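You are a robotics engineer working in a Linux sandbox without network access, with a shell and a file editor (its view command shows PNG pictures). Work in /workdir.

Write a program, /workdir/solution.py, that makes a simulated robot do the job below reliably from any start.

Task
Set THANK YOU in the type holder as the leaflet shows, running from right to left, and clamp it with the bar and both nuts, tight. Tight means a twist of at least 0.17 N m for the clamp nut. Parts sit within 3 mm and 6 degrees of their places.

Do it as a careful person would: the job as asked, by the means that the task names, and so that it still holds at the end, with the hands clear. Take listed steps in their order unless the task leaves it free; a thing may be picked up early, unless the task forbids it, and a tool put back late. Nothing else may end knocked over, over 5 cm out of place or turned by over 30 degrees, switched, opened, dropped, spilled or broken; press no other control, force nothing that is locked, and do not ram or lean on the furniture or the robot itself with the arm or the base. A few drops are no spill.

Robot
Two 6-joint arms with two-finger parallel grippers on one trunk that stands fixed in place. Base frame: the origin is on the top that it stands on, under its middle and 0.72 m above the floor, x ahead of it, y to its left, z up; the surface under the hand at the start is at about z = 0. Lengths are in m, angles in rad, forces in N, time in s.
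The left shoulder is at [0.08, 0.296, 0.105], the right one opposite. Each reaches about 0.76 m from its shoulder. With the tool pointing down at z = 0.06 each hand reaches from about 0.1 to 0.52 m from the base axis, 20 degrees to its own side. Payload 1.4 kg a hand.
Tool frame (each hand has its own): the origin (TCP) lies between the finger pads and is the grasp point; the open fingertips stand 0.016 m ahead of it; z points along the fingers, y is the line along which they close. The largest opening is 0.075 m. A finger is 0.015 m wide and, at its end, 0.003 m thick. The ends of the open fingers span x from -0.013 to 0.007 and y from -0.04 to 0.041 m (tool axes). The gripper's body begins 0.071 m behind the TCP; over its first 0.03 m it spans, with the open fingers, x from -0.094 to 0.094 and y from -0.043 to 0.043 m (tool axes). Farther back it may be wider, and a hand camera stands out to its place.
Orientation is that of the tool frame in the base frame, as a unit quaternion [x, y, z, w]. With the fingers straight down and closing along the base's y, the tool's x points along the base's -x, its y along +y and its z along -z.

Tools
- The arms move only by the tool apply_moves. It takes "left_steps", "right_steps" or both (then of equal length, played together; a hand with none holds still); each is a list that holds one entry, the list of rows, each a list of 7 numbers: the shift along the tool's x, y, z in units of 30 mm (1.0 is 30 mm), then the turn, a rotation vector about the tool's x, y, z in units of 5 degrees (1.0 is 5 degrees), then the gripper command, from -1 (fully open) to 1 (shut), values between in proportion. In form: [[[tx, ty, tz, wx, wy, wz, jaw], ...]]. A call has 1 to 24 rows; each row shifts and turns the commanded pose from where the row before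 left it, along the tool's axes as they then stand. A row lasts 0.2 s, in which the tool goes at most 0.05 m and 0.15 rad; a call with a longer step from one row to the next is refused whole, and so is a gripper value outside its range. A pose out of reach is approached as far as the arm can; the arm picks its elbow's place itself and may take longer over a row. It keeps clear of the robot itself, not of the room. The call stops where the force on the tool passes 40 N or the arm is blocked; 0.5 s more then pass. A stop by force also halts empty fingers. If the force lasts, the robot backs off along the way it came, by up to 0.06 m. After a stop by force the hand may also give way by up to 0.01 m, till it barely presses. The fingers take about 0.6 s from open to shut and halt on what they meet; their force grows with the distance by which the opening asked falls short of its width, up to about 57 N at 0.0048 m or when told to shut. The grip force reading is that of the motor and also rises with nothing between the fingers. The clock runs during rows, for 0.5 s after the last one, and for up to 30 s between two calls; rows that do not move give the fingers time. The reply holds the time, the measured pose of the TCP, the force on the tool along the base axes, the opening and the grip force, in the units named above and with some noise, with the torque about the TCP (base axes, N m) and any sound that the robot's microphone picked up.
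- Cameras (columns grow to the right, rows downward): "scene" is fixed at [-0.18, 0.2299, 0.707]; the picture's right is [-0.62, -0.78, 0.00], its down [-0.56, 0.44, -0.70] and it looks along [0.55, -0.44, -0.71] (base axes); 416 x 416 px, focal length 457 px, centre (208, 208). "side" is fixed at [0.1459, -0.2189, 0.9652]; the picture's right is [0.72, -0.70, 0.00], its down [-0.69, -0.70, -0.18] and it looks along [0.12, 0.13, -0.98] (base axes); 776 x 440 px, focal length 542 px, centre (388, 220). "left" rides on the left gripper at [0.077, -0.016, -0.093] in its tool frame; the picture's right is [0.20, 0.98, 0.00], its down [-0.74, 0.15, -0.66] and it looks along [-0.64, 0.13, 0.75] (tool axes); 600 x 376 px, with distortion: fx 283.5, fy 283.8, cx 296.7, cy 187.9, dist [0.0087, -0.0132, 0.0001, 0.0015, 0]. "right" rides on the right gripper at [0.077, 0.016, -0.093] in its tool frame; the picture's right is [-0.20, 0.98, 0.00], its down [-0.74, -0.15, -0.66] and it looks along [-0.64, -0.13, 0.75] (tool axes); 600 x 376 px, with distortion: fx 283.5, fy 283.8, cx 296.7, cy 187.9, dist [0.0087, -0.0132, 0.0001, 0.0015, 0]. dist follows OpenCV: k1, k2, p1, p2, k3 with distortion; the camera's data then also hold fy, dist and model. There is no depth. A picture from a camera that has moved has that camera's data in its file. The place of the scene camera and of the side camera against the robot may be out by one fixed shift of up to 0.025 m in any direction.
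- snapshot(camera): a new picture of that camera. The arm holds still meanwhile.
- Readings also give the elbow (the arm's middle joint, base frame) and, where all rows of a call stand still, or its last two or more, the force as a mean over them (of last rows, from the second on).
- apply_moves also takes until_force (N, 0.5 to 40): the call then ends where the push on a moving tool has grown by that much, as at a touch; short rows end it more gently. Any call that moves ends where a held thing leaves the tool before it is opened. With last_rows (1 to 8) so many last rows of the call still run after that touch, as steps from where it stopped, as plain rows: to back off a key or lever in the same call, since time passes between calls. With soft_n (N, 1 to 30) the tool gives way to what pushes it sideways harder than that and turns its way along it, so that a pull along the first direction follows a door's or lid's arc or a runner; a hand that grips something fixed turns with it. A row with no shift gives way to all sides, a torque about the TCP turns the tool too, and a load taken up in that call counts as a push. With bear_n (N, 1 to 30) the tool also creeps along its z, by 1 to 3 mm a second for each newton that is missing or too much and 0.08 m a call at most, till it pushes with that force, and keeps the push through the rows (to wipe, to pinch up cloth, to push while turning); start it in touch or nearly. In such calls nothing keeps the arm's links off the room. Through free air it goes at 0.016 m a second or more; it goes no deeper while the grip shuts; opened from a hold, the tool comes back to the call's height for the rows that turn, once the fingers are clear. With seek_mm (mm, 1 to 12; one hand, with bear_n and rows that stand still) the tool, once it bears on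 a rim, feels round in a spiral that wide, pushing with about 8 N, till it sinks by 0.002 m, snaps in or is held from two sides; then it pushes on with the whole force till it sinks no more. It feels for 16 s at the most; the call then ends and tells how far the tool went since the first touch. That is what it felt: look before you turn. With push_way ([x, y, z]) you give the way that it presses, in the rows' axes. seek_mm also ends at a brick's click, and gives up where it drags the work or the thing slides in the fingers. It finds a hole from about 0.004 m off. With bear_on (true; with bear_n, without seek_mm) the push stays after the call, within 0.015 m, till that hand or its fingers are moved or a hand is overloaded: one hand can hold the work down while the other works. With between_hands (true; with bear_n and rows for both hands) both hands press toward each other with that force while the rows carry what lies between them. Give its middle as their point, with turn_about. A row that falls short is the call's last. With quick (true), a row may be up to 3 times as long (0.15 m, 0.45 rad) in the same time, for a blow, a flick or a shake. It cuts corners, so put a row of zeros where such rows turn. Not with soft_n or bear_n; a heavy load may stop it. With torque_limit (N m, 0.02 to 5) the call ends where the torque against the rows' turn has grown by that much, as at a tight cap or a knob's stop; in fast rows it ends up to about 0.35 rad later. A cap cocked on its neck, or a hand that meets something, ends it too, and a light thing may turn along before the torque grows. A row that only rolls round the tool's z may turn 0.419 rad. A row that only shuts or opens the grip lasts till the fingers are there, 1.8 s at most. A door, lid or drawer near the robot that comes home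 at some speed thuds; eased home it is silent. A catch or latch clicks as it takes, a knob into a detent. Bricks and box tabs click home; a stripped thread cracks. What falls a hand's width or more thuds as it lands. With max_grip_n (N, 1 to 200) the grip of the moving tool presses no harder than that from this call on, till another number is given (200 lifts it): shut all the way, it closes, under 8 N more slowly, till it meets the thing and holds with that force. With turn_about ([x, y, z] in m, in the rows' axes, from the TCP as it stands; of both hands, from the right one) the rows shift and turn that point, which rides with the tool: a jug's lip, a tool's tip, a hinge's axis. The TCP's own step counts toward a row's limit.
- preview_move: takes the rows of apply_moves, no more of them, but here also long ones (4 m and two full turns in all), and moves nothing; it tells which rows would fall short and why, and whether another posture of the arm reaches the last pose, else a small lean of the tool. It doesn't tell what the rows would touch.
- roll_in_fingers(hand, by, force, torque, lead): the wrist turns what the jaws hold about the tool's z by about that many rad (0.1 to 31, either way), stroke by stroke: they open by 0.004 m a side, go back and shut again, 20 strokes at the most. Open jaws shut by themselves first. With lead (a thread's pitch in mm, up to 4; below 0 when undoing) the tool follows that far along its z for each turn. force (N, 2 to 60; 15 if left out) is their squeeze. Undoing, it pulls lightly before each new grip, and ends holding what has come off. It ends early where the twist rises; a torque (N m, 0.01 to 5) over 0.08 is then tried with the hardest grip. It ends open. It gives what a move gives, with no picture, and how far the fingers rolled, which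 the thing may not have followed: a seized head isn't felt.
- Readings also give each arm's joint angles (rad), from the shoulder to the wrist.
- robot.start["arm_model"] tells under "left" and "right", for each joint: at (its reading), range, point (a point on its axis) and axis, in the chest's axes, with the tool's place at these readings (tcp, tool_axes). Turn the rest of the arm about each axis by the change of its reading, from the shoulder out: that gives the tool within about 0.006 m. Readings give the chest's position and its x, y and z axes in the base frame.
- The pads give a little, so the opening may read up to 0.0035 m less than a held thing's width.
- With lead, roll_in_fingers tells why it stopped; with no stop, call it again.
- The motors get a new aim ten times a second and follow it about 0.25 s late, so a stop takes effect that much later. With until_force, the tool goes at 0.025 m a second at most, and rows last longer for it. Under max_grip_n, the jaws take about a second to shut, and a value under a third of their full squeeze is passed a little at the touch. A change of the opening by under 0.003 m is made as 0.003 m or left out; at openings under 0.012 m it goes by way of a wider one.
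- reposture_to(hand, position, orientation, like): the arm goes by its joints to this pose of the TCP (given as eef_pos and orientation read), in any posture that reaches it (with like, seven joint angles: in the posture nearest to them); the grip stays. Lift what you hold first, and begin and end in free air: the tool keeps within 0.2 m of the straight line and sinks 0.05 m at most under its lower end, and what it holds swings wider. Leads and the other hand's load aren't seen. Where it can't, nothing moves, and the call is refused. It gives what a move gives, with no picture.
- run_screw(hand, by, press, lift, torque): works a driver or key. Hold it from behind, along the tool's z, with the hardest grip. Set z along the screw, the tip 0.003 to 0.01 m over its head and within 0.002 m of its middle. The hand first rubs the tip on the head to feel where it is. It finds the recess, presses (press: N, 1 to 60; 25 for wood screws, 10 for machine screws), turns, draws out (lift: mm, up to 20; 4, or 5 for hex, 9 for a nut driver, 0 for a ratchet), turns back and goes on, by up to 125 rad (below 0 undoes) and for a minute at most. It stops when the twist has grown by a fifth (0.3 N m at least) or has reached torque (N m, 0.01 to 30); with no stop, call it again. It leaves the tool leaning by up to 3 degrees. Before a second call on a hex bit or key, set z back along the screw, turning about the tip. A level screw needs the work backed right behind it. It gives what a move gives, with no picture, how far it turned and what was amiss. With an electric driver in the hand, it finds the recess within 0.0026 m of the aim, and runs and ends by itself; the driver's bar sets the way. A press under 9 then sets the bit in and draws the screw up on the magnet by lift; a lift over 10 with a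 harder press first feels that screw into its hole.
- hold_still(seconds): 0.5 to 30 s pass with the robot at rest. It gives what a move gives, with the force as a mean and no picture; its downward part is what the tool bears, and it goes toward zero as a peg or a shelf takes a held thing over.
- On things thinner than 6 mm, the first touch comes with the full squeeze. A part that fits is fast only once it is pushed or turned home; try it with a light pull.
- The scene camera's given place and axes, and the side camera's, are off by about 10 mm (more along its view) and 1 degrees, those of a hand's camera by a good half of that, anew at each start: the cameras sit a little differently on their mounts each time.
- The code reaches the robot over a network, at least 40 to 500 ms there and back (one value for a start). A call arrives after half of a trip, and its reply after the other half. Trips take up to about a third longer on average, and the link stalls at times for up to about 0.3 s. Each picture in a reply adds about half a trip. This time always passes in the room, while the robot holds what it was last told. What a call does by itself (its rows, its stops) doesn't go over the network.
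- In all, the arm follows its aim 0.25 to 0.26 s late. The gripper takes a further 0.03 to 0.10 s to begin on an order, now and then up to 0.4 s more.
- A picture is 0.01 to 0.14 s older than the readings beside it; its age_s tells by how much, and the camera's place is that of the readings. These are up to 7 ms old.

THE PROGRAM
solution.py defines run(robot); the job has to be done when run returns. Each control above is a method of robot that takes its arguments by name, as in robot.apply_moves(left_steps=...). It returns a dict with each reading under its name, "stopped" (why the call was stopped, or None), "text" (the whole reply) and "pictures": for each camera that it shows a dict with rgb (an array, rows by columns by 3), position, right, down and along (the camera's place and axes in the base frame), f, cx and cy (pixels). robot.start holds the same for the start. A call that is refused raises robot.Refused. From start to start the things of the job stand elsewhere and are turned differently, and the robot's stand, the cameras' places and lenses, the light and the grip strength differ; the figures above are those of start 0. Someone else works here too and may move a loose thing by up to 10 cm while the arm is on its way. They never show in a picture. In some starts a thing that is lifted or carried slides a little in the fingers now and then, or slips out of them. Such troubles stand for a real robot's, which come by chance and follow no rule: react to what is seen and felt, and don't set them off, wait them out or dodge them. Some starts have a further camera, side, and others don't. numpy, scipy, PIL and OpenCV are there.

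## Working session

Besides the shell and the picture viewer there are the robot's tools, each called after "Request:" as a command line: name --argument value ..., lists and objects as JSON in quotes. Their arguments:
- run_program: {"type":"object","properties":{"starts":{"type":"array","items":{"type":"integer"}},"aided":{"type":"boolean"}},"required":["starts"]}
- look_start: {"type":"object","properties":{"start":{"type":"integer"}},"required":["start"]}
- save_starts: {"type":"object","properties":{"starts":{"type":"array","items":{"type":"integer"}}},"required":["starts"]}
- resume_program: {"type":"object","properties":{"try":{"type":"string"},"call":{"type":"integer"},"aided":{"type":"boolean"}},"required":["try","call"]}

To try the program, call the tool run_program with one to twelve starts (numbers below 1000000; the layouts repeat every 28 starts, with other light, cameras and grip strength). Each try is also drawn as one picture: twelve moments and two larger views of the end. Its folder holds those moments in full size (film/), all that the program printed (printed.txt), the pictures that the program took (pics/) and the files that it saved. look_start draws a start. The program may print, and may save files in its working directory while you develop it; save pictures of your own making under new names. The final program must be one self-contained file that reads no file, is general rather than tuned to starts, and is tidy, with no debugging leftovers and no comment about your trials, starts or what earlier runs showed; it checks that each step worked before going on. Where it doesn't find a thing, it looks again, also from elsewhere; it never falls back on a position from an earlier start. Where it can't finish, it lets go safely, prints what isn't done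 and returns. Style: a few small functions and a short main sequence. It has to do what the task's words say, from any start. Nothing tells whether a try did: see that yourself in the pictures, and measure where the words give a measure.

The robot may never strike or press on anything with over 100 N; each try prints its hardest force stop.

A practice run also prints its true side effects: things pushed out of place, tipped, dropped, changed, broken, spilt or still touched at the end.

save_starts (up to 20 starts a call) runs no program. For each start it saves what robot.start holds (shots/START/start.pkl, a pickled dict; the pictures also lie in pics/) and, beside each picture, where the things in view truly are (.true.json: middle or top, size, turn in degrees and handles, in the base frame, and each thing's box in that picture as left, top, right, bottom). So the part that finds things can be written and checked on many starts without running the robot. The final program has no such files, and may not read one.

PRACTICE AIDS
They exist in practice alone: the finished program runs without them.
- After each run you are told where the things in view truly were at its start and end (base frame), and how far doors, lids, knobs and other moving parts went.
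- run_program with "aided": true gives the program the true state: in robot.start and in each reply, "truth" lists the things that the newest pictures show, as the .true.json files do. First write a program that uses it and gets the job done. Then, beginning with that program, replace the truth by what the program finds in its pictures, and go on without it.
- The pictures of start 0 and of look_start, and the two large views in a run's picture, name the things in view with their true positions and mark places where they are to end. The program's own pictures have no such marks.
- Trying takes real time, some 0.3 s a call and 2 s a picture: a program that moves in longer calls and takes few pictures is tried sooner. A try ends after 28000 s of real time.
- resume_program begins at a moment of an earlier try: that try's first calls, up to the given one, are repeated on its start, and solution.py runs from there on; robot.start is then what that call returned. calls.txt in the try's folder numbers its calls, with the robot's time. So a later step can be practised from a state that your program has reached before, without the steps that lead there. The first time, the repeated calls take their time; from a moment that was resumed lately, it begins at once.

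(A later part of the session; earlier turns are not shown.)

```bash
cd /workdir; cat src/e_parts.py
```

```text
# ---------------------------------------------------------------- the parts and their recognition

def arc(x, y, a, b, turn=(0, 360)):
    return (heading(np.linspace(*turn, 13) * DEG)[:, :2] * (a, b) + (x, y)).tolist()


WIDTHS = dict(T=13, H=14.7, A=15.6, N=14.8, K=13.8, Y=13.6, O=16, U=14.3)
STROKES = dict(T=[[(-1, 1), (1, 1)], [(0, 1), (0, -1)]], H=[[(-1, -1), (-1, 1)], [(1, -1), (1, 1)], [(-1, 0), (1, 0)]],
               A=[[(-1, -1), (0, 1), (1, -1)], [(-.6, -.35), (.6, -.35)]], N=[[(-1, 1), (-1, -1), (1, 1), (1, -1)]],
               K=[[(1, -1), (1, 1)], [(-1, 1), (1, -.2)], [(-1, -1), (.35, .15)]], O=[arc(0, 0, 1, 1)],
               Y=[[(-1, 1), (0, 0), (1, 1)], [(0, 0), (0, -1)]], U=[[(-1, 1), *arc(0, -.28, 1, .72, (180, 360)), (1, 1)]])
FACE = grid(np.arange(-6, 6.1, .75), np.arange(-5.25, 10.6, .75), [22.3]) * MM
UPRIGHT, ON_SIDE, ON_END = [np.zeros(3)], [90 * DEG * EY, -90 * DEG * EY], [-90 * DEG * EX, 180 * DEG * EY, 114 * DEG * EX]


class Shape:
    """A part's solids, its edges and the turns in which it can rest. The origin is under its middle."""

    def __init__(self, name, solids, lines, rests, step=2 * MM, marks=()):
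        self.name, self.solids, self.rests = name, solids, frame(rests)
        self.edges, self.step = np.vstack([along(lines, step), *[along([line], .6 * MM) for line in marks]]), step
        self.corners = np.vstack([solid.corners for solid in solids])
        self.middle = EZ * self.corners[:, 2].max() / 2

    def shown(self, poses, view):
        """Which edge points the part itself doesn't hide."""
        eye = carry(inv(poses), view.eye[None])[..., 0, :]
        return ~np.any([solid.hides(self.edges[:, 0], eye, -.2 * MM) for solid in self.solids], 0)


def circle(x, z, radius, corners=16):
    return heading(np.linspace(0, 2 * np.pi, corners + 1)) * radius + [x, 0, z]


def type_shape(name, width, height):
    half, foot = width / 2, 9.2
    profile = [(-11.5, 0), (11.5, 0), (11.5, height), (-6.5, height), (-6.5, foot), (-11.5, foot), (-11.5, 0)]
    lines = [[(x, y, max(z, .6)) for y, z in profile] for x in (-half, half)]
    lines += list(np.swapaxes(lines, 0, 1)[:-1])
    solids = [Solid(MM * grid((-half, half), y, z)) for y, z in (((-6.5, 11.5), (0, height)), ((-11.5, 11.5), (0, foot)))]
    image = np.zeros((300, 300), np.uint8)
    for stroke in STROKES.get(name, ()):
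        cv2.polylines(image, [((np.array(stroke) * (half - 2.4, 6.35) + (15, 17.6)) * 10).round().astype(np.int32)], False, 1, 29)
    for contour in cv2.findContours(image, cv2.RETR_LIST, cv2.CHAIN_APPROX_NONE)[0]:
        lines.append([(x / 10 - 15, y / 10 - 15, 22.3) for x, y in (*contour[::16, 0], contour[0, 0])])
    shape = Shape(name, solids, [np.array(line) * MM for line in lines], UPRIGHT + ON_SIDE + ON_END)
    shape.width, shape.height = width * MM, height * MM
    shape.glyph = blur(image.astype(np.float32), 5)[tuple((FACE[:, 1::-1] / MM * 10 + 150).round().astype(int).T)]
    return shape


LETTERS = {name: type_shape(name, width, 21.2) for name, width in WIDTHS.items()}
UNREAD, SPACER = type_shape('unread letter', 14.4, 21.2), type_shape('spacer', 10, 20)
NUT_RADIUS = .0122
NUT = Shape('nut', [Solid(np.vstack([circle(0, z, NUT_RADIUS, 12)[1:] for z in (0, .008)]))],
            [circle(0, .008, NUT_RADIUS), circle(0, .0005, NUT_RADIUS), circle(0, .008, .003, 8)], UPRIGHT)
BAR = Shape('bar', [box((-.116, .116), (-.012, .012), (0, .004)), box((-.05, .05), (-.003, .003), (0, .012))],
            [outline((-.116, .116), (-.012, .012), z) for z in (0, .004)] + [outline((-.05, .05), (-.003, .003), z) for z in (.004, .0118)] +
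            [circle(x, z, .0034, 8) for x in (-.104, .104) for z in (0, .004)], UPRIGHT + [138 * DEG * EX, -138 * DEG * EX], 4 * MM,
            [[(x, -.0025, z), (x, .0025, z)] for x in (-.05, .05) for z in (.004, .0118)])


class Part:
    """A shape at a pose, with the amount and the share of its edges that were seen there."""

    def __init__(self, shape, pose, score=0., support=0.):
        self.shape, self.pose, self.score, self.support = shape, pose, score, support

    @property
    def middle(self):
        return carry(self.pose, self.shape.middle[None])[0]

    @property
    def solids(self):
        return [solid.moved(self.pose) for solid in self.shape.solids]


def ground(points):
    """The height of the table, the mat or the holder under points."""
    def within(x, y):
        return (points[..., 0] > x[0]) & (points[..., 0] < x[1]) & (points[..., 1] > y[0]) & (points[..., 1] < y[1])
    return np.select([within(SLOT_X, SLOT_Y), within(HOLDER_X, HOLDER_Y), within(MAT_X, MAT_Y)], [SLOT_Z, HOLDER_Z, MAT_Z])


def sight(shape, poses, view, solids):
    """A shape's edge points and directions for each pose, and how much each counts in a view."""
    points, directions = carry(poses, shape.edges[:, 0]), shape.edges[:, 1] @ poses[..., :3, :3].swapaxes(-1, -2)
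    pixels, normal, scale = view.normals(points, directions)
    return points, directions, np.minimum(scale * shape.step / 3, 1) * shape.shown(poses, view) * view.sees(points, solids)


def refine(shape, poses, views, solids, spread, reaches=(4, 2.5, 2)):
    """Fit poses of a shape to the edges in some views; gives them as parts, the best first."""
    centring = frame(place=shape.middle)
    start = poses = poses @ centring
    stiffness = np.diag(np.asarray(spread, float) ** -2)
    for reach in reaches:
        found = []
        for view in views:
            points, directions, weights = sight(shape, poses @ inv(centring), view, solids)
            lever, places, strengths = view.hits('edges', points, directions, reach)
            found.append((twist_rows(lever, points, poses[:, None, :3, 3]), places, strengths, weights))
        rows, places, strengths, weights = (np.concatenate(column, 1) for column in zip(*found))
        step, _, support = settle(rows, places, strengths, np.geomspace(reach / 2, .7, 4), stiffness, gap(start, poses) @ stiffness, .4 * weights)
        poses = nudge(poses, step)
    if shape is NUT:
        poses = from_axes(start[:, :3, 0], poses[:, :3, 2], poses[:, :3, 3])
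    scores, shares = ((support - .35) * weights).sum(1), (support * weights).sum(1) / (weights.sum(1) + 1)
    return sorted(map(Part, [shape] * len(poses), poses @ inv(centring), scores, shares), key=lambda part: -part.score)


def grounded(shape, turns, place):
    """Turned poses of a shape, with their middle over a place and their lowest corner on it."""
    shift = place - carry(turns, shape.middle[None])[..., 0, :]
    shift[..., 2] = place[2] - carry(turns, shape.corners)[..., 2].min(-1)
    return shifted(turns, shift)


def resting_poses(shape, place):
    """The ways a shape can stand or lie about a place, or lean there on the mat's edge."""
    yaws = frame(np.arange(0, 360 if shape is not NUT else 1, 10)[:, None] * DEG * EZ)
    turns = (yaws @ shape.rests[:, None]).reshape(-1, 4, 4)
    around = heading(np.arange(4) * np.pi / 2)
    options = [(turns, level) for level in set(ground(place + .014 * around))]
    for out in around:
        level = ground(place + np.outer([.004, .016], out)).min()
        if level < ground(place - np.outer([.013, .026], out)).max():
            options += [(frame(np.cross(EZ, out) * tilt * DEG) @ turns[:3 * len(yaws)], level) for tilt in (18, 29, 40)]
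    return np.concatenate([grounded(shape, turns, np.r_[place[:2], level]) for turns, level in options])


def distinct(poses, costs, count):
    """The indices of the cheapest poses that differ clearly from one another."""
    best, order = [], np.argsort(costs)[:np.isfinite(costs).sum()]
    while len(best) < count and len(order):
        best.append(order[0])
        order = order[np.linalg.norm(gap(poses[order], poses[order[0]]) / np.repeat([.006, .2], 3), axis=1) > 1]
    return best


def search(shape, poses, shifts, views, count):
    """The poses, each at its best shift, whose edges agree best with the views."""
    scores = 0
    for view in views:
        points, directions = carry(poses, shape.edges[:, 0]), shape.edges[:, 1] @ poses[:, :3, :3].swapaxes(-1, -2)
        pixels, normal, scale = view.normals(points, directions)
        weights = np.minimum(scale * shape.step / 3, 1) * shape.shown(poses, view)
        middle = points.mean((0, 1))
        moves = (view.project(middle + shifts) - view.project(middle)).astype(np.float32)
        values = view.sample(view.field('rough'), pixels.astype(np.float32).reshape(len(poses), 1, -1, 2) + moves[:, None])
        wanted = (doubled(normal) * weights[..., None]).astype(np.float32).reshape(len(poses), -1, 1)
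        scores = scores + (values.reshape(len(poses), len(shifts), -1) @ wanted)[..., 0] - .15 * weights.sum(1, keepdims=True)
    best = distinct(poses, -scores.max(1), count)
    return shifted(poses[best], shifts[scores[best].argmax(1)])


def read(part, views, solids):
    """How well each glyph agrees with a letter's face."""
    points = carry(part.pose, FACE + grid([-.7, 0, .7], [-.7, 0, .7], [0])[:, None] * MM)
    glyphs = unit(np.array([shape.glyph - shape.glyph.mean() for shape in LETTERS.values()]))
    total, weights = 0, .15
    for view in views:
        weight = max(0, unit(view.eye - points[4, 0]) @ part.pose[:3, 2] - .2) * view.sees(points[4], solids).mean() ** 4
        face = view.sample(view.rgb[..., 1], view.project(points)).astype(float)
        total = total + weight * (unit(face - face.mean(1, keepdims=True)) @ glyphs.T).max(0)
        weights += weight
    return total / weights


def nearest_views(views, place, solids, count=4):
    """The closest views that show the whole of a small part, from different sides."""
    probe = place + grid([-.01, .01], [-.01, .01], [0])
    views = [view for view in views if view.sees(probe).all() and view.sees(probe + .006 * EZ, solids).mean() > .4]
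    chosen = []
    while views and len(chosen) < count:
        rays = np.array([view.eye - place for view in views])
        alike = sum(np.exp(-np.linalg.norm(unit(rays) - unit(view.eye - place), axis=1) / .4) for view in chosen)
        hidden = np.array([1 - view.sees(probe, solids).mean() for view in views])
        chosen.append(views.pop(np.argmin(np.linalg.norm(rays, axis=1) * (1 + .5 * alike + 2 * hidden))))
    return chosen


LEVEL = [.004, .004, .0004, .01, .01, .15]
LOOSE = [.004, .004, .002, .12, .12, .15]


def bedded(part, views, solids):
    """A part set exactly on level ground if it nearly is; one that is sunk into the ground counts for less."""
    shape, place = part.shape, part.middle
    ups = shape.rests[:, 2, :3]
    up = part.pose[:3, :3] @ ups[np.argmax(ups @ part.pose[2, :3])]
    corners = carry(part.pose, shape.corners)
    level = ground(place)
    if up[2] > np.cos(7 * DEG) and abs(corners[:, 2].min() - level) < 3 * MM:
        pose = grounded(shape, frame(np.cross(up, EZ)) @ part.pose, np.r_[place[:2], level])
        flat = refine(shape, pose[None], views, solids, LEVEL, (2.5, 2))[0]
        if flat.score > .85 * part.score:
            flat.score = max(flat.score, part.score)
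            return flat
    part.score *= np.clip(1.25 + (corners[:, 2].min() - ground(corners).min()) / .004, .3, 1)
    return part


def recognise(place, views, solids):
    """The small part that best explains the views at a place."""
    shifts = grid(*[np.arange(-9, 10, 1.8) * MM] * 2, [0])
    parts = []
    for shape in (NUT, SPACER, UNREAD):
        poses = search(shape, resting_poses(shape, place), shifts, views[:3], 4 if shape is NUT else 12)
        parts += refine(shape, poses, views, solids, LOOSE, (3, 2))
    for part in [part for part in parts if part.shape is UNREAD]:
        match = read(part, views, solids)
        if match.max() > .4:
            parts += refine(list(LETTERS.values())[match.argmax()], part.pose[None], views, solids, LOOSE, (2.5, 2))
    parts = [bedded(part, views, solids) for part in sorted(parts, key=lambda part: -part.score)[:6]]
    return max(parts, key=lambda part: part.score)


CELLS = grid(np.arange(-.42, .42, .002), np.arange(-.3, .25, .002), [0]).reshape(420, -1, 3)
CELLS[..., 2] = blur(np.where(ground(CELLS) > 0, .018, .008), 2)


def mosaic(views):
    """The mean logarithmic colour of the table's cells, and how well they are seen."""
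    total, counts = 0, 0
    for view in views:
        pixels = view.project(CELLS)
        good = view.sample(view.field('free'), pixels) * (np.linalg.norm(CELLS - view.eye, axis=2) < .36)
        total, counts = total + good[..., None] * np.log(view.sample(view.rgb, pixels) + 5.), counts + good
    return total / (counts[..., None] + 1e-9), counts


def strangeness(colours, seen):
    """How far each cell's hue is from any blend of the mat's and the table's."""
    hues = colours[..., [0, 2]] - colours[..., 1:2]
    mat, table = (hues[seen & (ground(CELLS) == level)] for level in (MAT_Z, 0))
    if min(len(mat), len(table)) < 100:
        return np.zeros(seen.shape)
    mat, table = np.median(mat, 0), np.median(table, 0)
    blend = np.clip((hues - mat) @ (table - mat) / np.sum((table - mat) ** 2), -.3, 1.3)
    return np.linalg.norm(hues - mat - blend[..., None] * (table - mat), axis=2) * seen


def clutter(views, solids):
    """A map of the table that is high where the views show edges that the solids don't explain."""
    total, counts = 0, 0
    for view in views:
        known = view.field('free').copy()
        for solid in solids:
            cv2.fillConvexPoly(known, cv2.convexHull(view.project(solid.corners).round().astype(np.int32)), 0)
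        for line in (outline(MAT_X, MAT_Y, z) for z in (0, MAT_Z)):
            cv2.polylines(known, [view.project(along([line], .01)[:, 0]).round().astype(np.int32)], True, 0, 3)
        pixels = view.project(CELLS)
        valid = view.sample(cv2.erode(known, np.ones((5, 5))), pixels)
        edges = view.sample(np.clip(np.linalg.norm(view.field('edges'), axis=2) - .8, 0, 1), pixels)
        cover = blur(valid, 3)
        good = (cover > .4) & (np.linalg.norm(CELLS - view.eye, axis=2) < .36)
        total, counts = total + good * np.log(blur(edges * valid, 3) / (cover + .05) + .02), counts + good
    return blur(np.exp((total + .5 * np.log(.02)) / (counts + .5)), 1)


def suspects(views, solids, walls):
    """Places where something unknown seems to lie, the most striking first."""
    colours, counts = mosaic(views)
    bare = np.all([solid.distance(CELLS * (1 - EZ) + solid.corners[:, 2].mean() * EZ) > .002 for solid in solids], 0)
    bare &= np.all([solid.distance(CELLS) > .006 for solid in walls], 0)
    strange = np.minimum(strangeness(colours, counts > .9), .35) * bare
    values = (clutter(views, solids) + 1.2 * np.maximum(0, blur(strange, 2.5) - blur(strange, 9))) * bare
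    found = (values == cv2.dilate(values, np.ones((9, 9)))) & (values > .07)
    suspects.values = values  #DEV
    return CELLS[found][np.argsort(-values[found])]


def find_leaflet(views):
    """The leaflet is the stretch behind the mat that doesn't look like the table."""
    colours, counts = mosaic(views)
    band = CELLS[0, :, 1] > .225
    strange = ((np.minimum(strangeness(colours, counts > .9), .2) - .1) * (counts > .9))[:, band].mean(1)
    middle = CELLS[np.convolve(strange, np.ones(210), 'same').argmax(), 0, 0]
    return leaflet(middle - .215, middle + .215)


def fit_bar(middle, views, solids):
    """The best fit of the bar about a guess of its middle's pose: first its roll and height, then its lengthwise place."""
    cover = [view.sees(carry(middle, BAR.edges[:, 0])).sum() / np.linalg.norm(view.eye - middle[:3, 3]) for view in views]
    views = [views[i] for i in np.argsort(cover)[-6:]]
    rolls = grid([0], [0], [-.005, .001, .007], DEG * np.array([0, 15, -15, 30, -30, 138, -138]), [0], [0])
    near = grid([0], [-.003, 0, .003], [-.004, 0, .004], [-.17, 0, .17], [0], [0])
    lengthwise = np.outer(np.arange(-3, 4) * .004, np.eye(6)[0])
    for steps, reaches in ((rolls, (9, 6, 4, 2.5)), (near, (4, 2.5, 2)), (lengthwise, (4, 2.5, 2))):
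        poses = middle @ frame(steps[:, 3:], steps[:, :3]) @ frame(place=-BAR.middle)
        bar = refine(BAR, poses, views, solids, [.02, .02, .008, .1, .1, .1], reaches)[0]
        middle = bar.pose @ frame(place=BAR.middle)
    return bar


def find_bar(views, solids, walls):
    """The bar is a long dark strip with brighter ground on both sides."""
    colours, counts = mosaic(views)
    seen = (counts > .9) & (ground(CELLS) != SLOT_Z) & np.all([solid.distance(CELLS) > 0 for solid in walls], 0)
    dark = np.clip(np.median(colours[seen & (ground(CELLS) == MAT_Z), 1]) - colours[..., 1], 0, .6) * seen
    best, yaws = np.zeros((2,) + dark.shape)
    for yaw in np.arange(0, 180, 2) * DEG:
        x, y, _ = np.abs(grid(np.arange(-66, 67), np.arange(-66, 67), [0]) * .002 @ frame(yaw * EZ)[:3, :3]).T
        strip = np.select([(x < .116) & (y < .011), (x < .13) & (y < .024)], [1., -.6])
        match = cv2.filter2D(dark, -1, strip.reshape(133, 133), borderType=cv2.BORDER_CONSTANT)
        yaws, best = np.where(match > best, yaw, yaws), np.maximum(match, best)
    bars = []
    for _ in range(3):
        guess = frame(yaws.flat[best.argmax()] * EZ, CELLS.reshape(-1, 3)[best.argmax()])
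        best[box((-.13, .13), (-.025, .025), (-1, 1)).moved(guess).distance(CELLS) < 0] = 0
        bars.append(fit_bar(guess, views, solids))
    print('bars', [(bar.middle * 1000, round(bar.score)) for bar in bars])  #DEV
    return max(bars, key=lambda bar: bar.score)
```

```bash
cd /workdir; cat src/f_grips.py src/g_bench.py
```

```text
# ---------------------------------------------------------------- grips and their planning

PINCH = .012 * EZ
PAD = MM * grid([-3.5, -.5, 2.5, 5.5], [0], [9, 12, 15])
SLACK = 5 * MM
HOVER = .028


def skin(solid, step):
    """Points on a solid's corners and on the lines between them."""
    return np.vstack([solid.corners, along(list(itertools.combinations(solid.corners, 2)), step)[:, 0]])


def thinned(points, step):
    return points[np.unique((points / step).round(), axis=0, return_index=True)[1]]


FINGER_SKIN = np.vstack([thinned(skin(Solid(part), step), step) for part, step in zip(FINGER, (.004, .011, .016))])
BODY_SKIN = np.vstack([thinned(skin(solid, .016), .016 + .02 * i) for i, solid in enumerate([PALM, *WRIST])])
HAND_SKIN = np.vstack([*both_fingers(FINGER_SKIN, 0), BODY_SKIN])
HAND_DOUBT = .025 * np.linalg.norm(HAND_SKIN - PINCH, axis=1, keepdims=True) * EZ
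HAND_SIDE = np.repeat([.5, -.5, 0], [len(FINGER_SKIN), len(FINGER_SKIN), len(BODY_SKIN)])[:, None] * EY


def hand_points(tools, widths):
    return carry(tools, HAND_SKIN + HAND_SIDE * np.reshape(widths, (-1, 1, 1)))


def clear_of(solids, tools, width):
    points = carry(tools, np.vstack(both_fingers(FINGER_SKIN[FINGER_SKIN[:, 2] > -.02], width)))
    return np.min([solid.distance(points).min(1) for solid in solids], 0)


class Relief:
    """The heights of solids on a millimetre grid, widened by several margins."""

    SIZE, MARGINS = 1200, (1, 2, 4, 7)

    def __init__(self, solids):
        heights = np.zeros((self.SIZE, self.SIZE), np.float32)
        for solid in solids:
            i, j = np.mgrid[tuple(map(slice, self.cells(solid.corners.min(0)), np.add(self.cells(solid.corners.max(0)), 1)))]
            points = np.dstack([i - self.SIZE / 2, j - self.SIZE / 2, 0 * i]) * MM
            roof = solid.normals[:, 2] > 1e-3
            points[..., 2] = ((points @ solid.normals[roof].T + solid.offsets[roof]) / -solid.normals[roof, 2]).min(-1)
            heights[i, j] = np.maximum(heights[i, j], points[..., 2] * (solid.distance(points) < .3 * MM))
        self.layers = np.dstack([cv2.dilate(heights, cv2.getStructuringElement(cv2.MORPH_ELLIPSE, (2 * m + 1, 2 * m + 1)))
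                                 for m in self.MARGINS])

    def cells(self, points):
        return tuple(np.clip(np.round(points[..., k] / MM).astype(int) + self.SIZE // 2, 0, self.SIZE - 1) for k in (0, 1))

    def headroom(self, points):
        """For each margin, how far a set of points stays above the solids."""
        return (points[..., 2:] - self.layers[self.cells(points)]).min(-2)


def pinches(shape, seats, width, pitches, offsets, heights):
    """Grips in a shape's frame: tool poses, widths and the cost of a poor hold.

    The fingers close along the y axis of a seat, at offsets along its x axis. They go as far down
    its z axis as the shape allows, and stay some heights above that.
    """
    local = frame(place=np.outer(offsets, EX) * MM)[:, None] @ down(0., np.array(pitches) * DEG) @ frame(place=-PINCH)
    tools = (seats[:, None] @ local.reshape(-1, 4, 4)).reshape(-1, 4, 4)
    ups = np.repeat(seats[:, :3, 2], len(tools) // len(seats), 0) * MM

    def free(tools):
        return np.minimum(*[clear_of(shape.solids, tools, width + 2 * slack) for slack in (1.2 * MM, SLACK)]) > 1.1 * MM

    for _ in range(8):
        tools = shifted(tools, .5 * ups * ~free(tools)[:, None])
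    tools = np.concatenate([shifted(tools, height * ups) for height in heights])
    cover = np.any([solid.distance(carry(tools, PAD)) < .3 * MM for solid in shape.solids], 0).mean(1)
    good = (cover > .3) & free(tools)
    return tools[good], np.full(good.sum(), width), 3 * (1 - cover[good]) ** 2


def seats(yaws, place, roll=0):
    """Seats for grips at a place in millimetres, rolled about the shape's x axis."""
    return frame(roll * DEG * EX, np.array(place) * MM) @ frame(np.outer(yaws, EZ) * DEG)


@functools.cache
def grips_of(shape):
    if shape is NUT:
        kinds = [(seats(range(0, 360, 15), (0, 0, 6)), 2 * NUT_RADIUS, range(-70, 71, 10), (-2, 0, 2), (0, 1, 2, 3))]
    elif shape is BAR:
        pitches, offsets = range(-40, 41, 10), (0, -20, 20, -40, 40)
        kinds = [(seats((0, 180), (0, 0, 9.6)), .006, pitches, offsets, (0, 1.4))]
        for roll in (22, 30, 38, 46):
            width = .015 * np.cos(roll * DEG) + .012 * np.sin(roll * DEG)
            kinds += [(seats((0, 180), (0, -4.5 * side, 6), roll * side), width, pitches, offsets, (-1, 0, 1)) for side in (1, -1)]
    else:
        around, top = range(0, 360, 8), 20 if shape is SPACER else 23
        kinds = [(seats((0, 180), (0, 2.5, 14.8)), .018, range(0, 360, 6), np.linspace(-4.4, 4.4, 9), (0, 1.7)),
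                 (seats((90, 270), (0, 2.5, 6.5)), shape.width, around, (-2.5, 0, 2.5), (0, 5, 9.5)),
                 (seats((0, 180), (0, 2.5, top / 2), 90), top * MM, around, (-3.5, -2, 0, 2, 3.5), (0,))]
    return [np.concatenate(column) for column in zip(*[pinches(shape, *kind) for kind in kinds])]


def fit_for_work(shape, tools, margin, beside):
    """Which grips let a part be put into its final place, perhaps beside another type."""
    square = np.abs(tools[:, 1, 1]) > .98
    if shape is NUT:
        return (tools[:, 2, 2] < -.99) & (np.linalg.norm(tools[:, :2, 3], axis=1) < .004 - margin) & (tools[:, 2, 3] < .0215 - margin)
    if shape is BAR:
        return square & (tools[:, 2, 2] < -.85) & (np.abs(tools[:, 0, 3] + PINCH[2] * tools[:, 0, 2]) < .03)
    neighbour, rim = box((shape.width / 2, .03), (-.0095, .0145), (0, .023)), box((-.2, .2), (-.1, .1), (0, .0102))
    return square & (tools[:, 2, 2] < -.72) & (clear_of([rim, neighbour][:1 + beside], tools, .018) > margin)


def effort(arm, tools, widths, relief):
    """How awkward it is to bring the open hand to poses; infinite where it can't be done."""
    cost = np.full(len(tools), np.inf)
    able = np.flatnonzero(tools[:, 2, 2] < -.5)
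    headroom = relief.headroom(hand_points(tools[able], widths[able] + 2 * SLACK) - HAND_DOUBT)
    able, headroom = able[headroom[:, 0] > 0], headroom[headroom[:, 0] > 0]
    if len(able):
        room = arm.solve(np.stack([tools[able], lifted(tools[able], HOVER)]))[1].min(0)
        tight = np.clip(1 - headroom / .003, 0, 1) @ [1, 1.5, .8, .7] + 3 * np.maximum(0, 1 - room / .2)
        cost[able] = np.where(room > .04, tight + 2 * np.linalg.norm(tools[able, :2, 2], axis=1), np.inf)
    return cost


class Stop:
    """A way to set a part down in between: the pose it comes to rest in and those it may be released in."""

    def __init__(self, shape, turn, place):
        upright = turn[2, 2] > .99
        count, angles = {NUT: (6, (20, 40)), BAR: (2, (15, 30))}.get(shape, (4, (13,) * int(upright)))
        leans = np.vstack([0 * EX, *[angle * DEG * heading(np.arange(count) * 2 * np.pi / count) for angle in angles]])
        self.pose, self.releases = grounded(shape, turn, place), grounded(shape, turn @ frame(leans), place)
        self.penalties, self.rest = np.linalg.norm(leans, axis=1) / max(angles, default=1) * 1.5 / DEG, 0 if upright else 5

    def efforts(self, arm, tools, widths, relief):
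        return np.array([effort(arm, pose @ tools, widths, relief) for pose in self.releases]) + self.penalties[:, None]


def weigh_stops(stops, efforts, holds, final):
    """The cost of getting a part to its place from each grip, by way of as many stops as it takes."""
    onward = final
    for _ in range(3):
        for stop, costs in zip(stops, efforts):
            stop.rest = 4 + (costs[0] + holds + onward).min()
        onward = np.min([final] + [costs.min(0) + stop.rest for stop, costs in zip(stops, efforts)], 0)
    return onward


# ---------------------------------------------------------------- what lies on the table

FIXED = [HOLDER, *RESTS, *STUDS]
TABLE = grid(np.arange(-.32, .33, .03), np.arange(-.23, .22, .03), [.015])


def apart(a, b):
    return np.linalg.norm((np.asarray(a) - b)[..., :2], axis=-1)


class Bench:
    """The arm and what it knows of the parts: those still loose, those in place and the one in the hand."""

    def __init__(self, arm):
        self.arm, self.loose, self.placed, self.doubtful, self.surveys = arm, [], [], [], 0
        self.held = self.grip = None

    @property
    def carried(self):
        """The pose of the held part."""
        return self.arm.tool @ inv(self.grip)

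    def solids(self, but=None):
        return FIXED + [solid for part in self.loose + self.placed if part is not but for solid in part.solids]

    def relief(self, but=None):
        return Relief([MAT, *self.solids(but), *self.arm.walls])

    def survey(self, views=()):
        """Look over the whole table, each time from other places and a little farther out."""
        arm, scale = self.arm, [1 + .09 * (self.surveys % 3)] * 2 + [1]
        targets = grid(np.linspace(-.27, .27, 7), np.linspace(-.17, .17, 5), [.015]) * scale
        views = [*views, *take_views(arm, choose_views(arm, targets, TABLE * scale, .21, 22 - len(views), views))]
        self.surveys += 1
        arm.walls[0] = find_leaflet(views)
        if all(part.shape is not BAR for part in self.placed):
            self.loose = [part for part in self.loose if part.shape is not BAR] + [find_bar(views, FIXED, arm.walls)]
        self.scan(views, np.zeros(3), 1)
        self.loose.sort(key=lambda part: -part.pose[2, 2])

    def scan(self, views, middle, radius):
        """Recognise anew the small parts that lie about a place."""
        known = [part for part in self.loose if part.shape is not BAR and apart(part.middle, middle) < radius]
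        tried = [part.middle for part in known if self.examine(part.middle, views, part)]
        for _ in range(2):
            places = suspects(views, self.solids(), self.arm.walls)
            for place in places[apart(places, middle) < radius][:25]:
                if all(apart(place, other) > .008 for other in tried) and all(apart(place, part.middle) > .016 for part in self.loose):
                    tried.append(place)
                    self.examine(place, views)

    def examine(self, place, views, former=None):
        """Note the part that the views show at a place, if any, instead of a former one."""
        solids = self.solids(former)
        views = nearest_views(views, place, solids)
        if len(views) < 2:
            return False
        part = recognise(place, views, solids + [MAT])
        self.loose = [other for other in self.loose if other is not former]
        found = part.score > 22 and part.support > .51 and all(solid.distance(part.middle) > 0 for solid in solids[1:])
        if found or former: print('examine', found, former and former.shape.name, part.shape.name, part.middle * 1000, round(np.arccos(min(1, part.pose[2, 2])) / DEG), round(part.score), round(part.support, 2), len(views))  #DEV
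        if found:
            self.loose.append(part)
        elif former:
            self.doubtful.append(place)
        return found

    def inspect(self, part):
        """Look at a loose part's place from several sides and note what is there now."""
        arm, long = self.arm, part.shape is BAR
        targets = carry(part.pose, part.shape.middle + np.outer([-.09, 0, .09] if long else [0], EX))
        cells = (targets[:, None] + grid([-.02, 0, .02], [-.02, 0, .02], [0])).reshape(-1, 3)
        views = take_views(arm, choose_views(arm, targets, cells, .17, 4 if long else 3))
        if not long:
            self.scan(views, part.middle, .06)
        else:
            self.loose.remove(part)
            bar = fit_bar(part.pose @ frame(place=BAR.middle), views, self.solids())
            print('inspect bar', gap(bar.pose, part.pose) * np.repeat([1000, 57.3], 3), round(bar.score), round(bar.support, 2))  #DEV
            self.loose += [bar] * bool(bar.support > .45)

    def candidates(self, shape):
        kinds = [shape] if shape in (NUT, BAR) else [shape, UNREAD]
        return sorted((part for kind in kinds for part in self.loose if part.shape is kind), key=lambda part: ground(part.middle) <= MAT_Z)

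    def find(self, shape):
        """A loose part of a shape, or else a type that can't be read as it lies, just seen from close by."""
        for _ in range(5):
            count = len(self.loose)
            for part in self.candidates(shape)[:1]:
                with contextlib.suppress(Trouble):
                    self.inspect(part)
                for found in self.candidates(shape):
                    if apart(found.middle, part.middle) < .06:
                        return found
            if len(self.loose) < count or not self.candidates(shape):
                self.survey()
        raise Failure(f'the {shape.name} is not found')

    def sight(self, part, view):
        """Correct a part's pose by a close view."""
        turns = nudge(np.tile(part.pose, (7, 1, 1)), np.outer(np.arange(-3, 4) * 6 * DEG * (part.shape is not NUT), np.eye(6)[5]))
        poses = search(part.shape, turns, grid(*[np.arange(-8, 9) * MM] * 2, [0]), [view], 2)
        found = refine(part.shape, np.vstack([poses, part.pose[None]]), [view], self.solids(part), LEVEL if view.support > .5 else LOOSE)[0]
        print('sight', part.shape.name, gap(found.pose, part.pose) * np.repeat([1000, 57.3], 3), round(found.score), round(found.support, 2), round(view.support, 2))  #DEV
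        if found.support < .45:
            raise Trouble(f'the {part.shape.name} is not where it was')
        part.pose = found.pose

    def free_places(self, part):
        """Places on the mat with room around them, the best first; for the bar, its rests."""
        if part.shape is BAR:
            return [np.array([0, .12, .018])]
        places = grid(np.arange(-.24, .241, .01), np.arange(-.06, .15, .01), [MAT_Z])
        room = np.min([solid.distance(places + .006 * EZ) for solid in self.solids(part)] +
                      [np.maximum(apart(places, place) - .015, .02) for place in self.doubtful], 0)
        costs = .05 * apart(places, [0, 0, 0]) - np.minimum(room, .045)
        return places[distinct(frame(place=places / 15), costs, 3)]

    def release(self, pose):
        """Note that the held part has left the hand, about at a pose."""
        part, self.held = self.held, None
        part.pose = pose
        self.loose.insert(0, part)
        return part

    def accept(self, part):
        self.loose.remove(part)
        self.placed.append(part)
```

```bash
cd /workdir; cat src/h_hands.py src/i_job.py
```

```text
# ---------------------------------------------------------------- picking and placing

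ROUGHLY, CLOSELY = MM * np.array([[2.5, 2.5, 3, 30, 30, 30], [1.2, 1.2, 1, 25, 25, 25]])
FIRM = np.array([1, .5, .5, 20, 10, 20]) * MM
SLID = np.array([3, .5, 2, 30, 150, 30]) * MM


def check_hold(bench):
    """Look at the held part and correct the tool's pose on it, allowing for a slide in the fingers."""
    arm, shape, pose = bench.arm, bench.held.shape, inv(bench.grip)
    view = copy.copy(look(arm))
    view.pose = view.mount
    slides = np.zeros((35, 6))
    slides[:, [0, 4]] = grid(np.arange(-3, 4) * .002, [0, -.12, .12, -.3, .3])
    firm = refine(shape, pose[None], [view], [], FIRM * (1 if shape is BAR else [1, 1, 1, 1, 4, 1]), (3, 2))[0]
    slid = refine(shape, nudge(np.tile(pose, (35, 1, 1)), slides), [view], [], SLID, (5, 3, 2))[0]
    found = slid if slid.score > 1.15 * firm.score + 1 else firm
    print('hold', shape.name, gap(found.pose, pose) * np.repeat([1000, 57.3], 3), round(firm.score), round(slid.score), round(found.support, 2), arm.width)  #DEV
    if arm.width < 2 * MM or found.support < .35:
        raise Trouble(f'the {shape.name} is not in the hand')
    bench.grip = inv(found.pose)


def grasp(bench, part, grips, widths):
    """Pick a part up by the first of some grips that the arm gets to."""
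    arm = bench.arm
    arm.opening = widths[0] + 2 * SLACK
    chosen = approach(arm, part.pose @ grips, HOVER)
    arm.opening = widths[chosen] + 2 * SLACK
    for height, leeway in ((.012, ROUGHLY), (0, CLOSELY)):
        bench.sight(part, look(arm))
        arm.reach(lifted(part.pose @ grips[chosen], height), leeway)
    arm.grip(0)
    bench.loose.remove(part)
    bench.held, bench.grip = part, inv(part.pose) @ arm.tool
    arm.follow(shifted(arm.tool, HOVER * EZ))
    check_hold(bench)


def carry_over(bench, poses, height):
    """Bring the held part to a height over the first of some poses that the arm gets to; gives its index."""
    return approach(bench.arm, poses @ bench.grip, height, [carry(inv(bench.grip), bench.held.shape.corners)])


def let_go(bench, pose, slack=4 * MM):
    """Open the fingers a little and draw them off the part, which is left at a pose."""
    bench.arm.grip(bench.arm.width + 2 * slack)
    part = bench.release(pose)
    bench.arm.follow(lifted(bench.arm.tool, HOVER))
    return part


def stops_at(part, place):
    rests = part.shape.rests[:1 if part.pose[2, 2] > .7 or part.shape is BAR else 4]
    yaws = {BAR: (0, 180), NUT: range(0, 360, 60)}.get(part.shape, range(0, 360, 30))
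    return [Stop(part.shape, frame(yaw * DEG * EZ) @ rest, place) for rest in rests for yaw in yaws]


def set_down(bench, stops):
    """Put the held part down at the best of some stops."""
    arm, relief = bench.arm, bench.relief()
    costs = np.concatenate([stop.efforts(arm, bench.grip[None], np.array([arm.width]), relief)[:, 0] + stop.rest for stop in stops])
    releases = np.concatenate([stop.releases for stop in stops])
    rests = np.array([stop.pose for stop in stops for _ in stop.releases])
    best = distinct(releases, costs, 8)
    best = best[carry_over(bench, releases[best], .02)]
    print('set_down', costs[best], releases[best][:3, 3] * 1000, releases[best][:3, 2], (releases[best] @ bench.grip)[:3, 2])  #DEV
    with contextlib.suppress(Trouble):
        check_hold(bench)
    arm.reach(shifted(releases[best], .005 * EZ) @ bench.grip, ROUGHLY)
    if gap(bench.carried, releases[best])[2] > .011:
        bench.doubtful.append(releases[best][:3, 3])
        raise Trouble('something is in the way')
    arm.follow(shifted(releases[best], -2 * MM * EZ) @ bench.grip)
    let_go(bench, rests[best])


def finishing(bench, shape, goals, tools, widths, margin):
    """For each goal and grip, the effort of putting a part there."""
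    relief, fit = Relief(bench.arm.walls), fit_for_work(shape, tools, margin, bool(bench.placed))
    costs = np.full((len(goals), len(tools)), np.inf)
    costs[:, fit] = [effort(bench.arm, goal @ tools[fit], widths[fit], relief) for goal in goals]
    return costs


def plan(bench, part, goals, directly=True):
    """For each grip of a loose part, the cost of getting it to one of the goals; and the stops to use on the way."""
    arm, relief, stops, efforts = bench.arm, bench.relief(part), [], []
    tools, widths, holds = grips_of(part.shape)
    taking = effort(arm, part.pose @ tools, widths, relief) + holds
    final = finishing(bench, part.shape, goals, tools, widths, 1.5 * MM).min(0)
    costs = taking + final
    for place in bench.free_places(part):
        if costs.min() < (14 if stops else 5 * directly) or np.isinf(taking).all():
            break
        stops += stops_at(part, place)
        efforts += [stop.efforts(arm, tools, widths, relief) for stop in stops[len(efforts):]]
        costs = taking + weigh_stops(stops, efforts, holds, final)
    print('plan', part.shape.name, len(stops), costs.min(), taking[costs.argmin()], 'tool z', (part.pose @ tools[costs.argmin()])[:3, 2], tools[costs.argmin()][:3, 3] * 1000)  #DEV
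    return costs, stops


def fetch(bench, shape, goals):
    """Get a part into the hand so that it can be put at one of the goals, regripping as needed; gives that goal."""
    for _ in range(7):
        part = bench.find(shape)
        tools, widths, _ = grips_of(part.shape)
        costs, stops = plan(bench, part, goals, part.shape is shape)
        best = distinct(tools, costs, 12)
        if not best:
            raise Trouble(f'there is no way to grip the {shape.name}')
        grasp(bench, part, tools[best], widths[best])
        costs = finishing(bench, part.shape, goals, bench.grip[None], np.array([bench.arm.width]), 0)[:, 0]
        if part.shape is shape and np.isfinite(costs).any():
            return goals[costs.argmin()]
        set_down(bench, stops or stops_at(part, bench.free_places(part)[0]))
    raise Trouble(f'the {shape.name} could not be gripped well')


def rise(arm):
    with contextlib.suppress(Trouble):
        arm.swing(raised(arm, arm.joints), free=False, pace=.4)


def recover(bench):
    """After a mishap, put down what is in the hand, or note where it was lost, and get the hand clear."""
    arm, part = bench.arm, bench.held
    for _ in range(3):
        if bench.held and arm.width > 2 * MM:
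            rise(arm)
            with contextlib.suppress(Trouble):
                set_down(bench, [stop for place in bench.free_places(part) for stop in stops_at(part, place)])
    if arm.opening == 0:
        arm.grip(max(arm.width, .02) + 2 * SLACK)
    if bench.held:
        place = bench.carried[:3, 3]
        bench.release(grounded(part.shape, bench.carried, np.r_[place[:2], ground(place)]))
    rise(arm)


def attempt(step, bench, *arguments):
    """Do a step, starting it anew after a mishap."""
    for tries_left in range(4, -1, -1):
        try:
            return step(bench, *arguments)
        except Trouble as trouble:
            print(f'{step.__name__}: {trouble}')
            recover(bench)
            if not tries_left:
                raise


# ---------------------------------------------------------------- the job

ROW = [SPACER, *map(LETTERS.get, 'THANK'), SPACER, *map(LETTERS.get, 'YOU'), SPACER]
ROW_X = SLOT_X[1] - np.cumsum([shape.width for shape in ROW]) + [shape.width / 2 for shape in ROW]
SEATED_Z = HOLDER_Z + .004
TWIST = .26


def seat_type(bench, index):
    """Tip a type into the slot foot first, square it on the wall, and push it up to its neighbour."""
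    arm, x = bench.arm, ROW_X[index]
    goal = fetch(bench, ROW[index], frame(place=[[x, np.mean(SLOT_Y), SLOT_Z]]))

    def pose(along_slot, off_wall, over_rim, tilt=0):
        foot = np.array([x, SLOT_Y[0], HOLDER_Z]) + MM * np.array([along_slot, off_wall, over_rim])
        return frame(tilt * DEG * EX, foot) @ frame(place=.0115 * EY)

    def move(*steps):
        for step in steps:
            arm.follow(pose(*step) @ bench.grip)
            print(' step', step, gap(arm.tool, pose(*step) @ bench.grip) * np.repeat([1000, 57.3], 3), arm.reading('ft_force'))  #DEV

    side = 1 if index == len(ROW) - 1 else -6
    carry_over(bench, pose(-6, 3, 3, 14)[None], .015)
    for _ in range(6):
        check_hold(bench)
        arm.reach(pose(-6, 3, 3, 14) @ bench.grip, CLOSELY)
        check_hold(bench)
        move(*[(2, 3, 3, 14)] * (side > 0), (side, 3, -4.5, 14), (side, -2, -6, 14), (side, -1.5, -6), (side, -.5, -8.5))
        if bench.carried[2, 3] < HOLDER_Z - .004:
            break
        print('RETRY')  #DEV
        move((side, 0, 8))
    else:
        raise Trouble(f'the {ROW[index].name} does not go into the slot')
    move((3, 0, -8), (0, 0, -9.5))
    part = let_go(bench, goal)
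    bench.sight(part, look(arm))
    if np.any(np.abs(gap(part.pose, shifted(goal, -MM * EX))) > [.003, .002, .002, .09, .09, .09]):
        raise Trouble(f'the {part.shape.name} does not sit in the slot')
    bench.accept(part)


def peck(bench, entry, leeway, depth):
    """Hover over the pose at which a hole meets its stud, then sink on the shoulder alone, which keeps the aim.

    Gives the pose that the held part gets to.
    """
    arm = bench.arm
    arm.follow(shifted(entry, .007 * EZ) @ bench.grip)
    check_hold(bench)
    tool = entry @ bench.grip
    posture = arm.postures(tool)
    upward = np.eye(6)[1] / arm.slopes(posture)[1, 2]
    arm.reach(arm.tool_at(posture + .004 * upward), leeway, 8)
    arm.swing(arm.posture + (tool[2, 3] - depth - arm.tool[2, 3]) * upward, free=False, pace=.1)
    check_hold(bench)
    print('peck', gap(bench.carried, entry) * np.repeat([1000, 57.3], 3))  #DEV
    return bench.carried


def dithers(count):
    """Small shifts on a widening spiral, for tries after the first ones."""
    turns = np.maximum(0, np.arange(count) - 2)
    return .5 * MM * np.sqrt(turns)[:, None] * heading(2.4 * turns)


def lay_bar(bench):
    """Lower the bar over both studs."""
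    goal = fetch(bench, BAR, frame(np.outer([0, np.pi], EZ), [0, STUD_Y, HOLDER_Z]))
    entry = shifted(goal, (STUD_Z - HOLDER_Z) * EZ)
    carry_over(bench, entry[None], .018)
    for shift in dithers(14):
        pose = peck(bench, shifted(entry, shift), MM * np.array([.8, .8, 2.5, 20, 10, 7]), .007)
        if carry(pose, np.outer(STUD_X, EX))[:, 2].max() < STUD_Z - .003:
            break
    else:
        raise Trouble('the bar does not go over the studs')
    bench.arm.follow(shifted(goal, -MM * EZ) @ bench.grip)
    let_go(bench, goal, 3 * MM)
    bar = bench.find(BAR)
    if np.abs(carry(bar.pose, BAR.corners) - carry(goal, BAR.corners)).max() > 2.5 * MM:
        raise Trouble('the bar does not lie on the holder')
    bar.pose = goal
    bench.accept(bar)


def nut_height(arm, x):
    """How high the nut on a stud is."""
    seeds = frame(place=grid([x], [STUD_Y], np.arange(SEATED_Z, STUD_Z, MM)))
    nut = refine(NUT, seeds, [look(arm)], [], [.0003, .0003, .002, .01, .01, .1])[0]
    print('nut', nut.pose[:3, 3] * 1000, round(nut.support, 2))  #DEV
    if nut.support < .45:
        raise Trouble('the nut is not on its stud')
    return nut.pose[2, 3]


def ring(arm, x, height):
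    """The postures, in clockwise order, in which the fingers hold a nut on a stud."""
    joints, room = arm.solve(shifted(down(np.arange(0, 360, 7.5) * DEG), [x, STUD_Y, height + .018]))
    joints = joints[room > .15]
    return joints[np.argsort(joints[:, 5])]


def wind_to(arm, postures, index):
    """Turn the open hand about a nut to one of its postures."""
    now = np.abs(postures[:, 5] - arm.joints[5]).argmin()
    arm.swing(*postures[np.linspace(now, index, abs(now - index) + 1).astype(int)])


def spin(arm, x, height):
    """Turn a nut through one stroke with a grip so light that it slips once the nut is seated."""
    arm.reach(arm.tool_at(ring(arm, x, height)[0]), CLOSELY)
    arm.grip(0, 10)
    with contextlib.suppress(Trouble):
        arm.swing(*ring(arm, x, max(SEATED_Z, height - .6 * MM))[1:], free=False)
    arm.grip(2 * NUT_RADIUS + 2 * SLACK)


def tighten(arm, x):
    """Turn a seated nut with the full grip; gives the twist beyond what the same turn takes with open fingers."""
    postures = ring(arm, x, SEATED_Z)
    first = np.abs(postures[:, 5] + 20 * DEG).argmin()

    def twists(limits):
        for posture, limit in zip(postures[first + 1:], limits):
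            arm.swing(posture, free=False, pace=.3)
            yield arm.reading('wrist_torque')[2]
            print(' twist', arm.reading('wrist_torque'), limit, arm.reading('ft_force'), [k for k in arm.reply if 'sound' in k])  #DEV
            if arm.reading('wrist_torque')[2] > limit:
                return

    wind_to(arm, postures, first)
    idle = np.array(list(twists([np.inf] * 7)))
    wind_to(arm, postures, first)
    look(arm)
    arm.reach(arm.tool_at(postures[first]), CLOSELY)
    arm.grip(0)
    twist = max(loaded - empty for loaded, empty in zip(twists(idle + TWIST), idle))
    arm.grip(2 * NUT_RADIUS + 2 * SLACK)
    return twist


def put_nut(bench, x):
    """Set a nut on a stud."""
    goal = fetch(bench, NUT, frame(np.outer(np.arange(0, 360, 30) * DEG, EZ), [x, STUD_Y, STUD_Z]))
    carry_over(bench, goal[None], .015)
    for shift in dithers(10):
        if peck(bench, shifted(goal, shift), MM * np.array([.7, .7, 2.5, 25, 25, 100]), .005)[2, 3] < STUD_Z - MM:
            break
    else:
        raise Trouble('the nut does not go on its stud')
    bench.arm.grip(2 * NUT_RADIUS + 2 * SLACK)
    nut = bench.release(goal)
    nut_height(bench.arm, x)
    bench.accept(nut)


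def clamp(bench, x):
    """Put a nut on a stud, unless one is there, run it down and tighten it."""
    arm = bench.arm
    nut = next((part for part in bench.placed if part.shape is NUT and apart(part.middle, [x, STUD_Y, 0]) < .01), None)
    if nut:
        arm.opening = 2 * NUT_RADIUS + 2 * SLACK
        approach(arm, arm.tool_at(ring(arm, x, STUD_Z)), HOVER)
    else:
        put_nut(bench, x)
    height = nut_height(arm, x)
    for _ in range(18):
        wind_to(arm, ring(arm, x, height + MM), 0)
        height = nut_height(arm, x)
        spin(arm, x, height)
        if height < SEATED_Z + .4 * MM and tighten(arm, x) > .8 * TWIST:
            return rise(arm)
    raise Trouble('the nut does not get tight')


def run(robot):
    steps = [(f'the {shape.name} at place {index + 1} from the right', seat_type, index) for index, shape in enumerate(ROW)]
    steps += [('the bar', lay_bar), ('the right nut', clamp, STUD_X[0]), ('the left nut', clamp, STUD_X[1])]
    try:
        arm, views = prepare(robot)
        bench = Bench(arm)
        bench.survey(views)
        while steps:
            checkpoint(bench, 14 - len(steps))  #DEV
            attempt(steps[0][1], bench, *steps[0][2:])
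            steps.pop(0)
        print('THANK YOU is set and clamped.')
    except Failure as failure:
        print(f'Stopped, as {failure}. Not done: {", ".join(step[0] for step in steps)}.')
```

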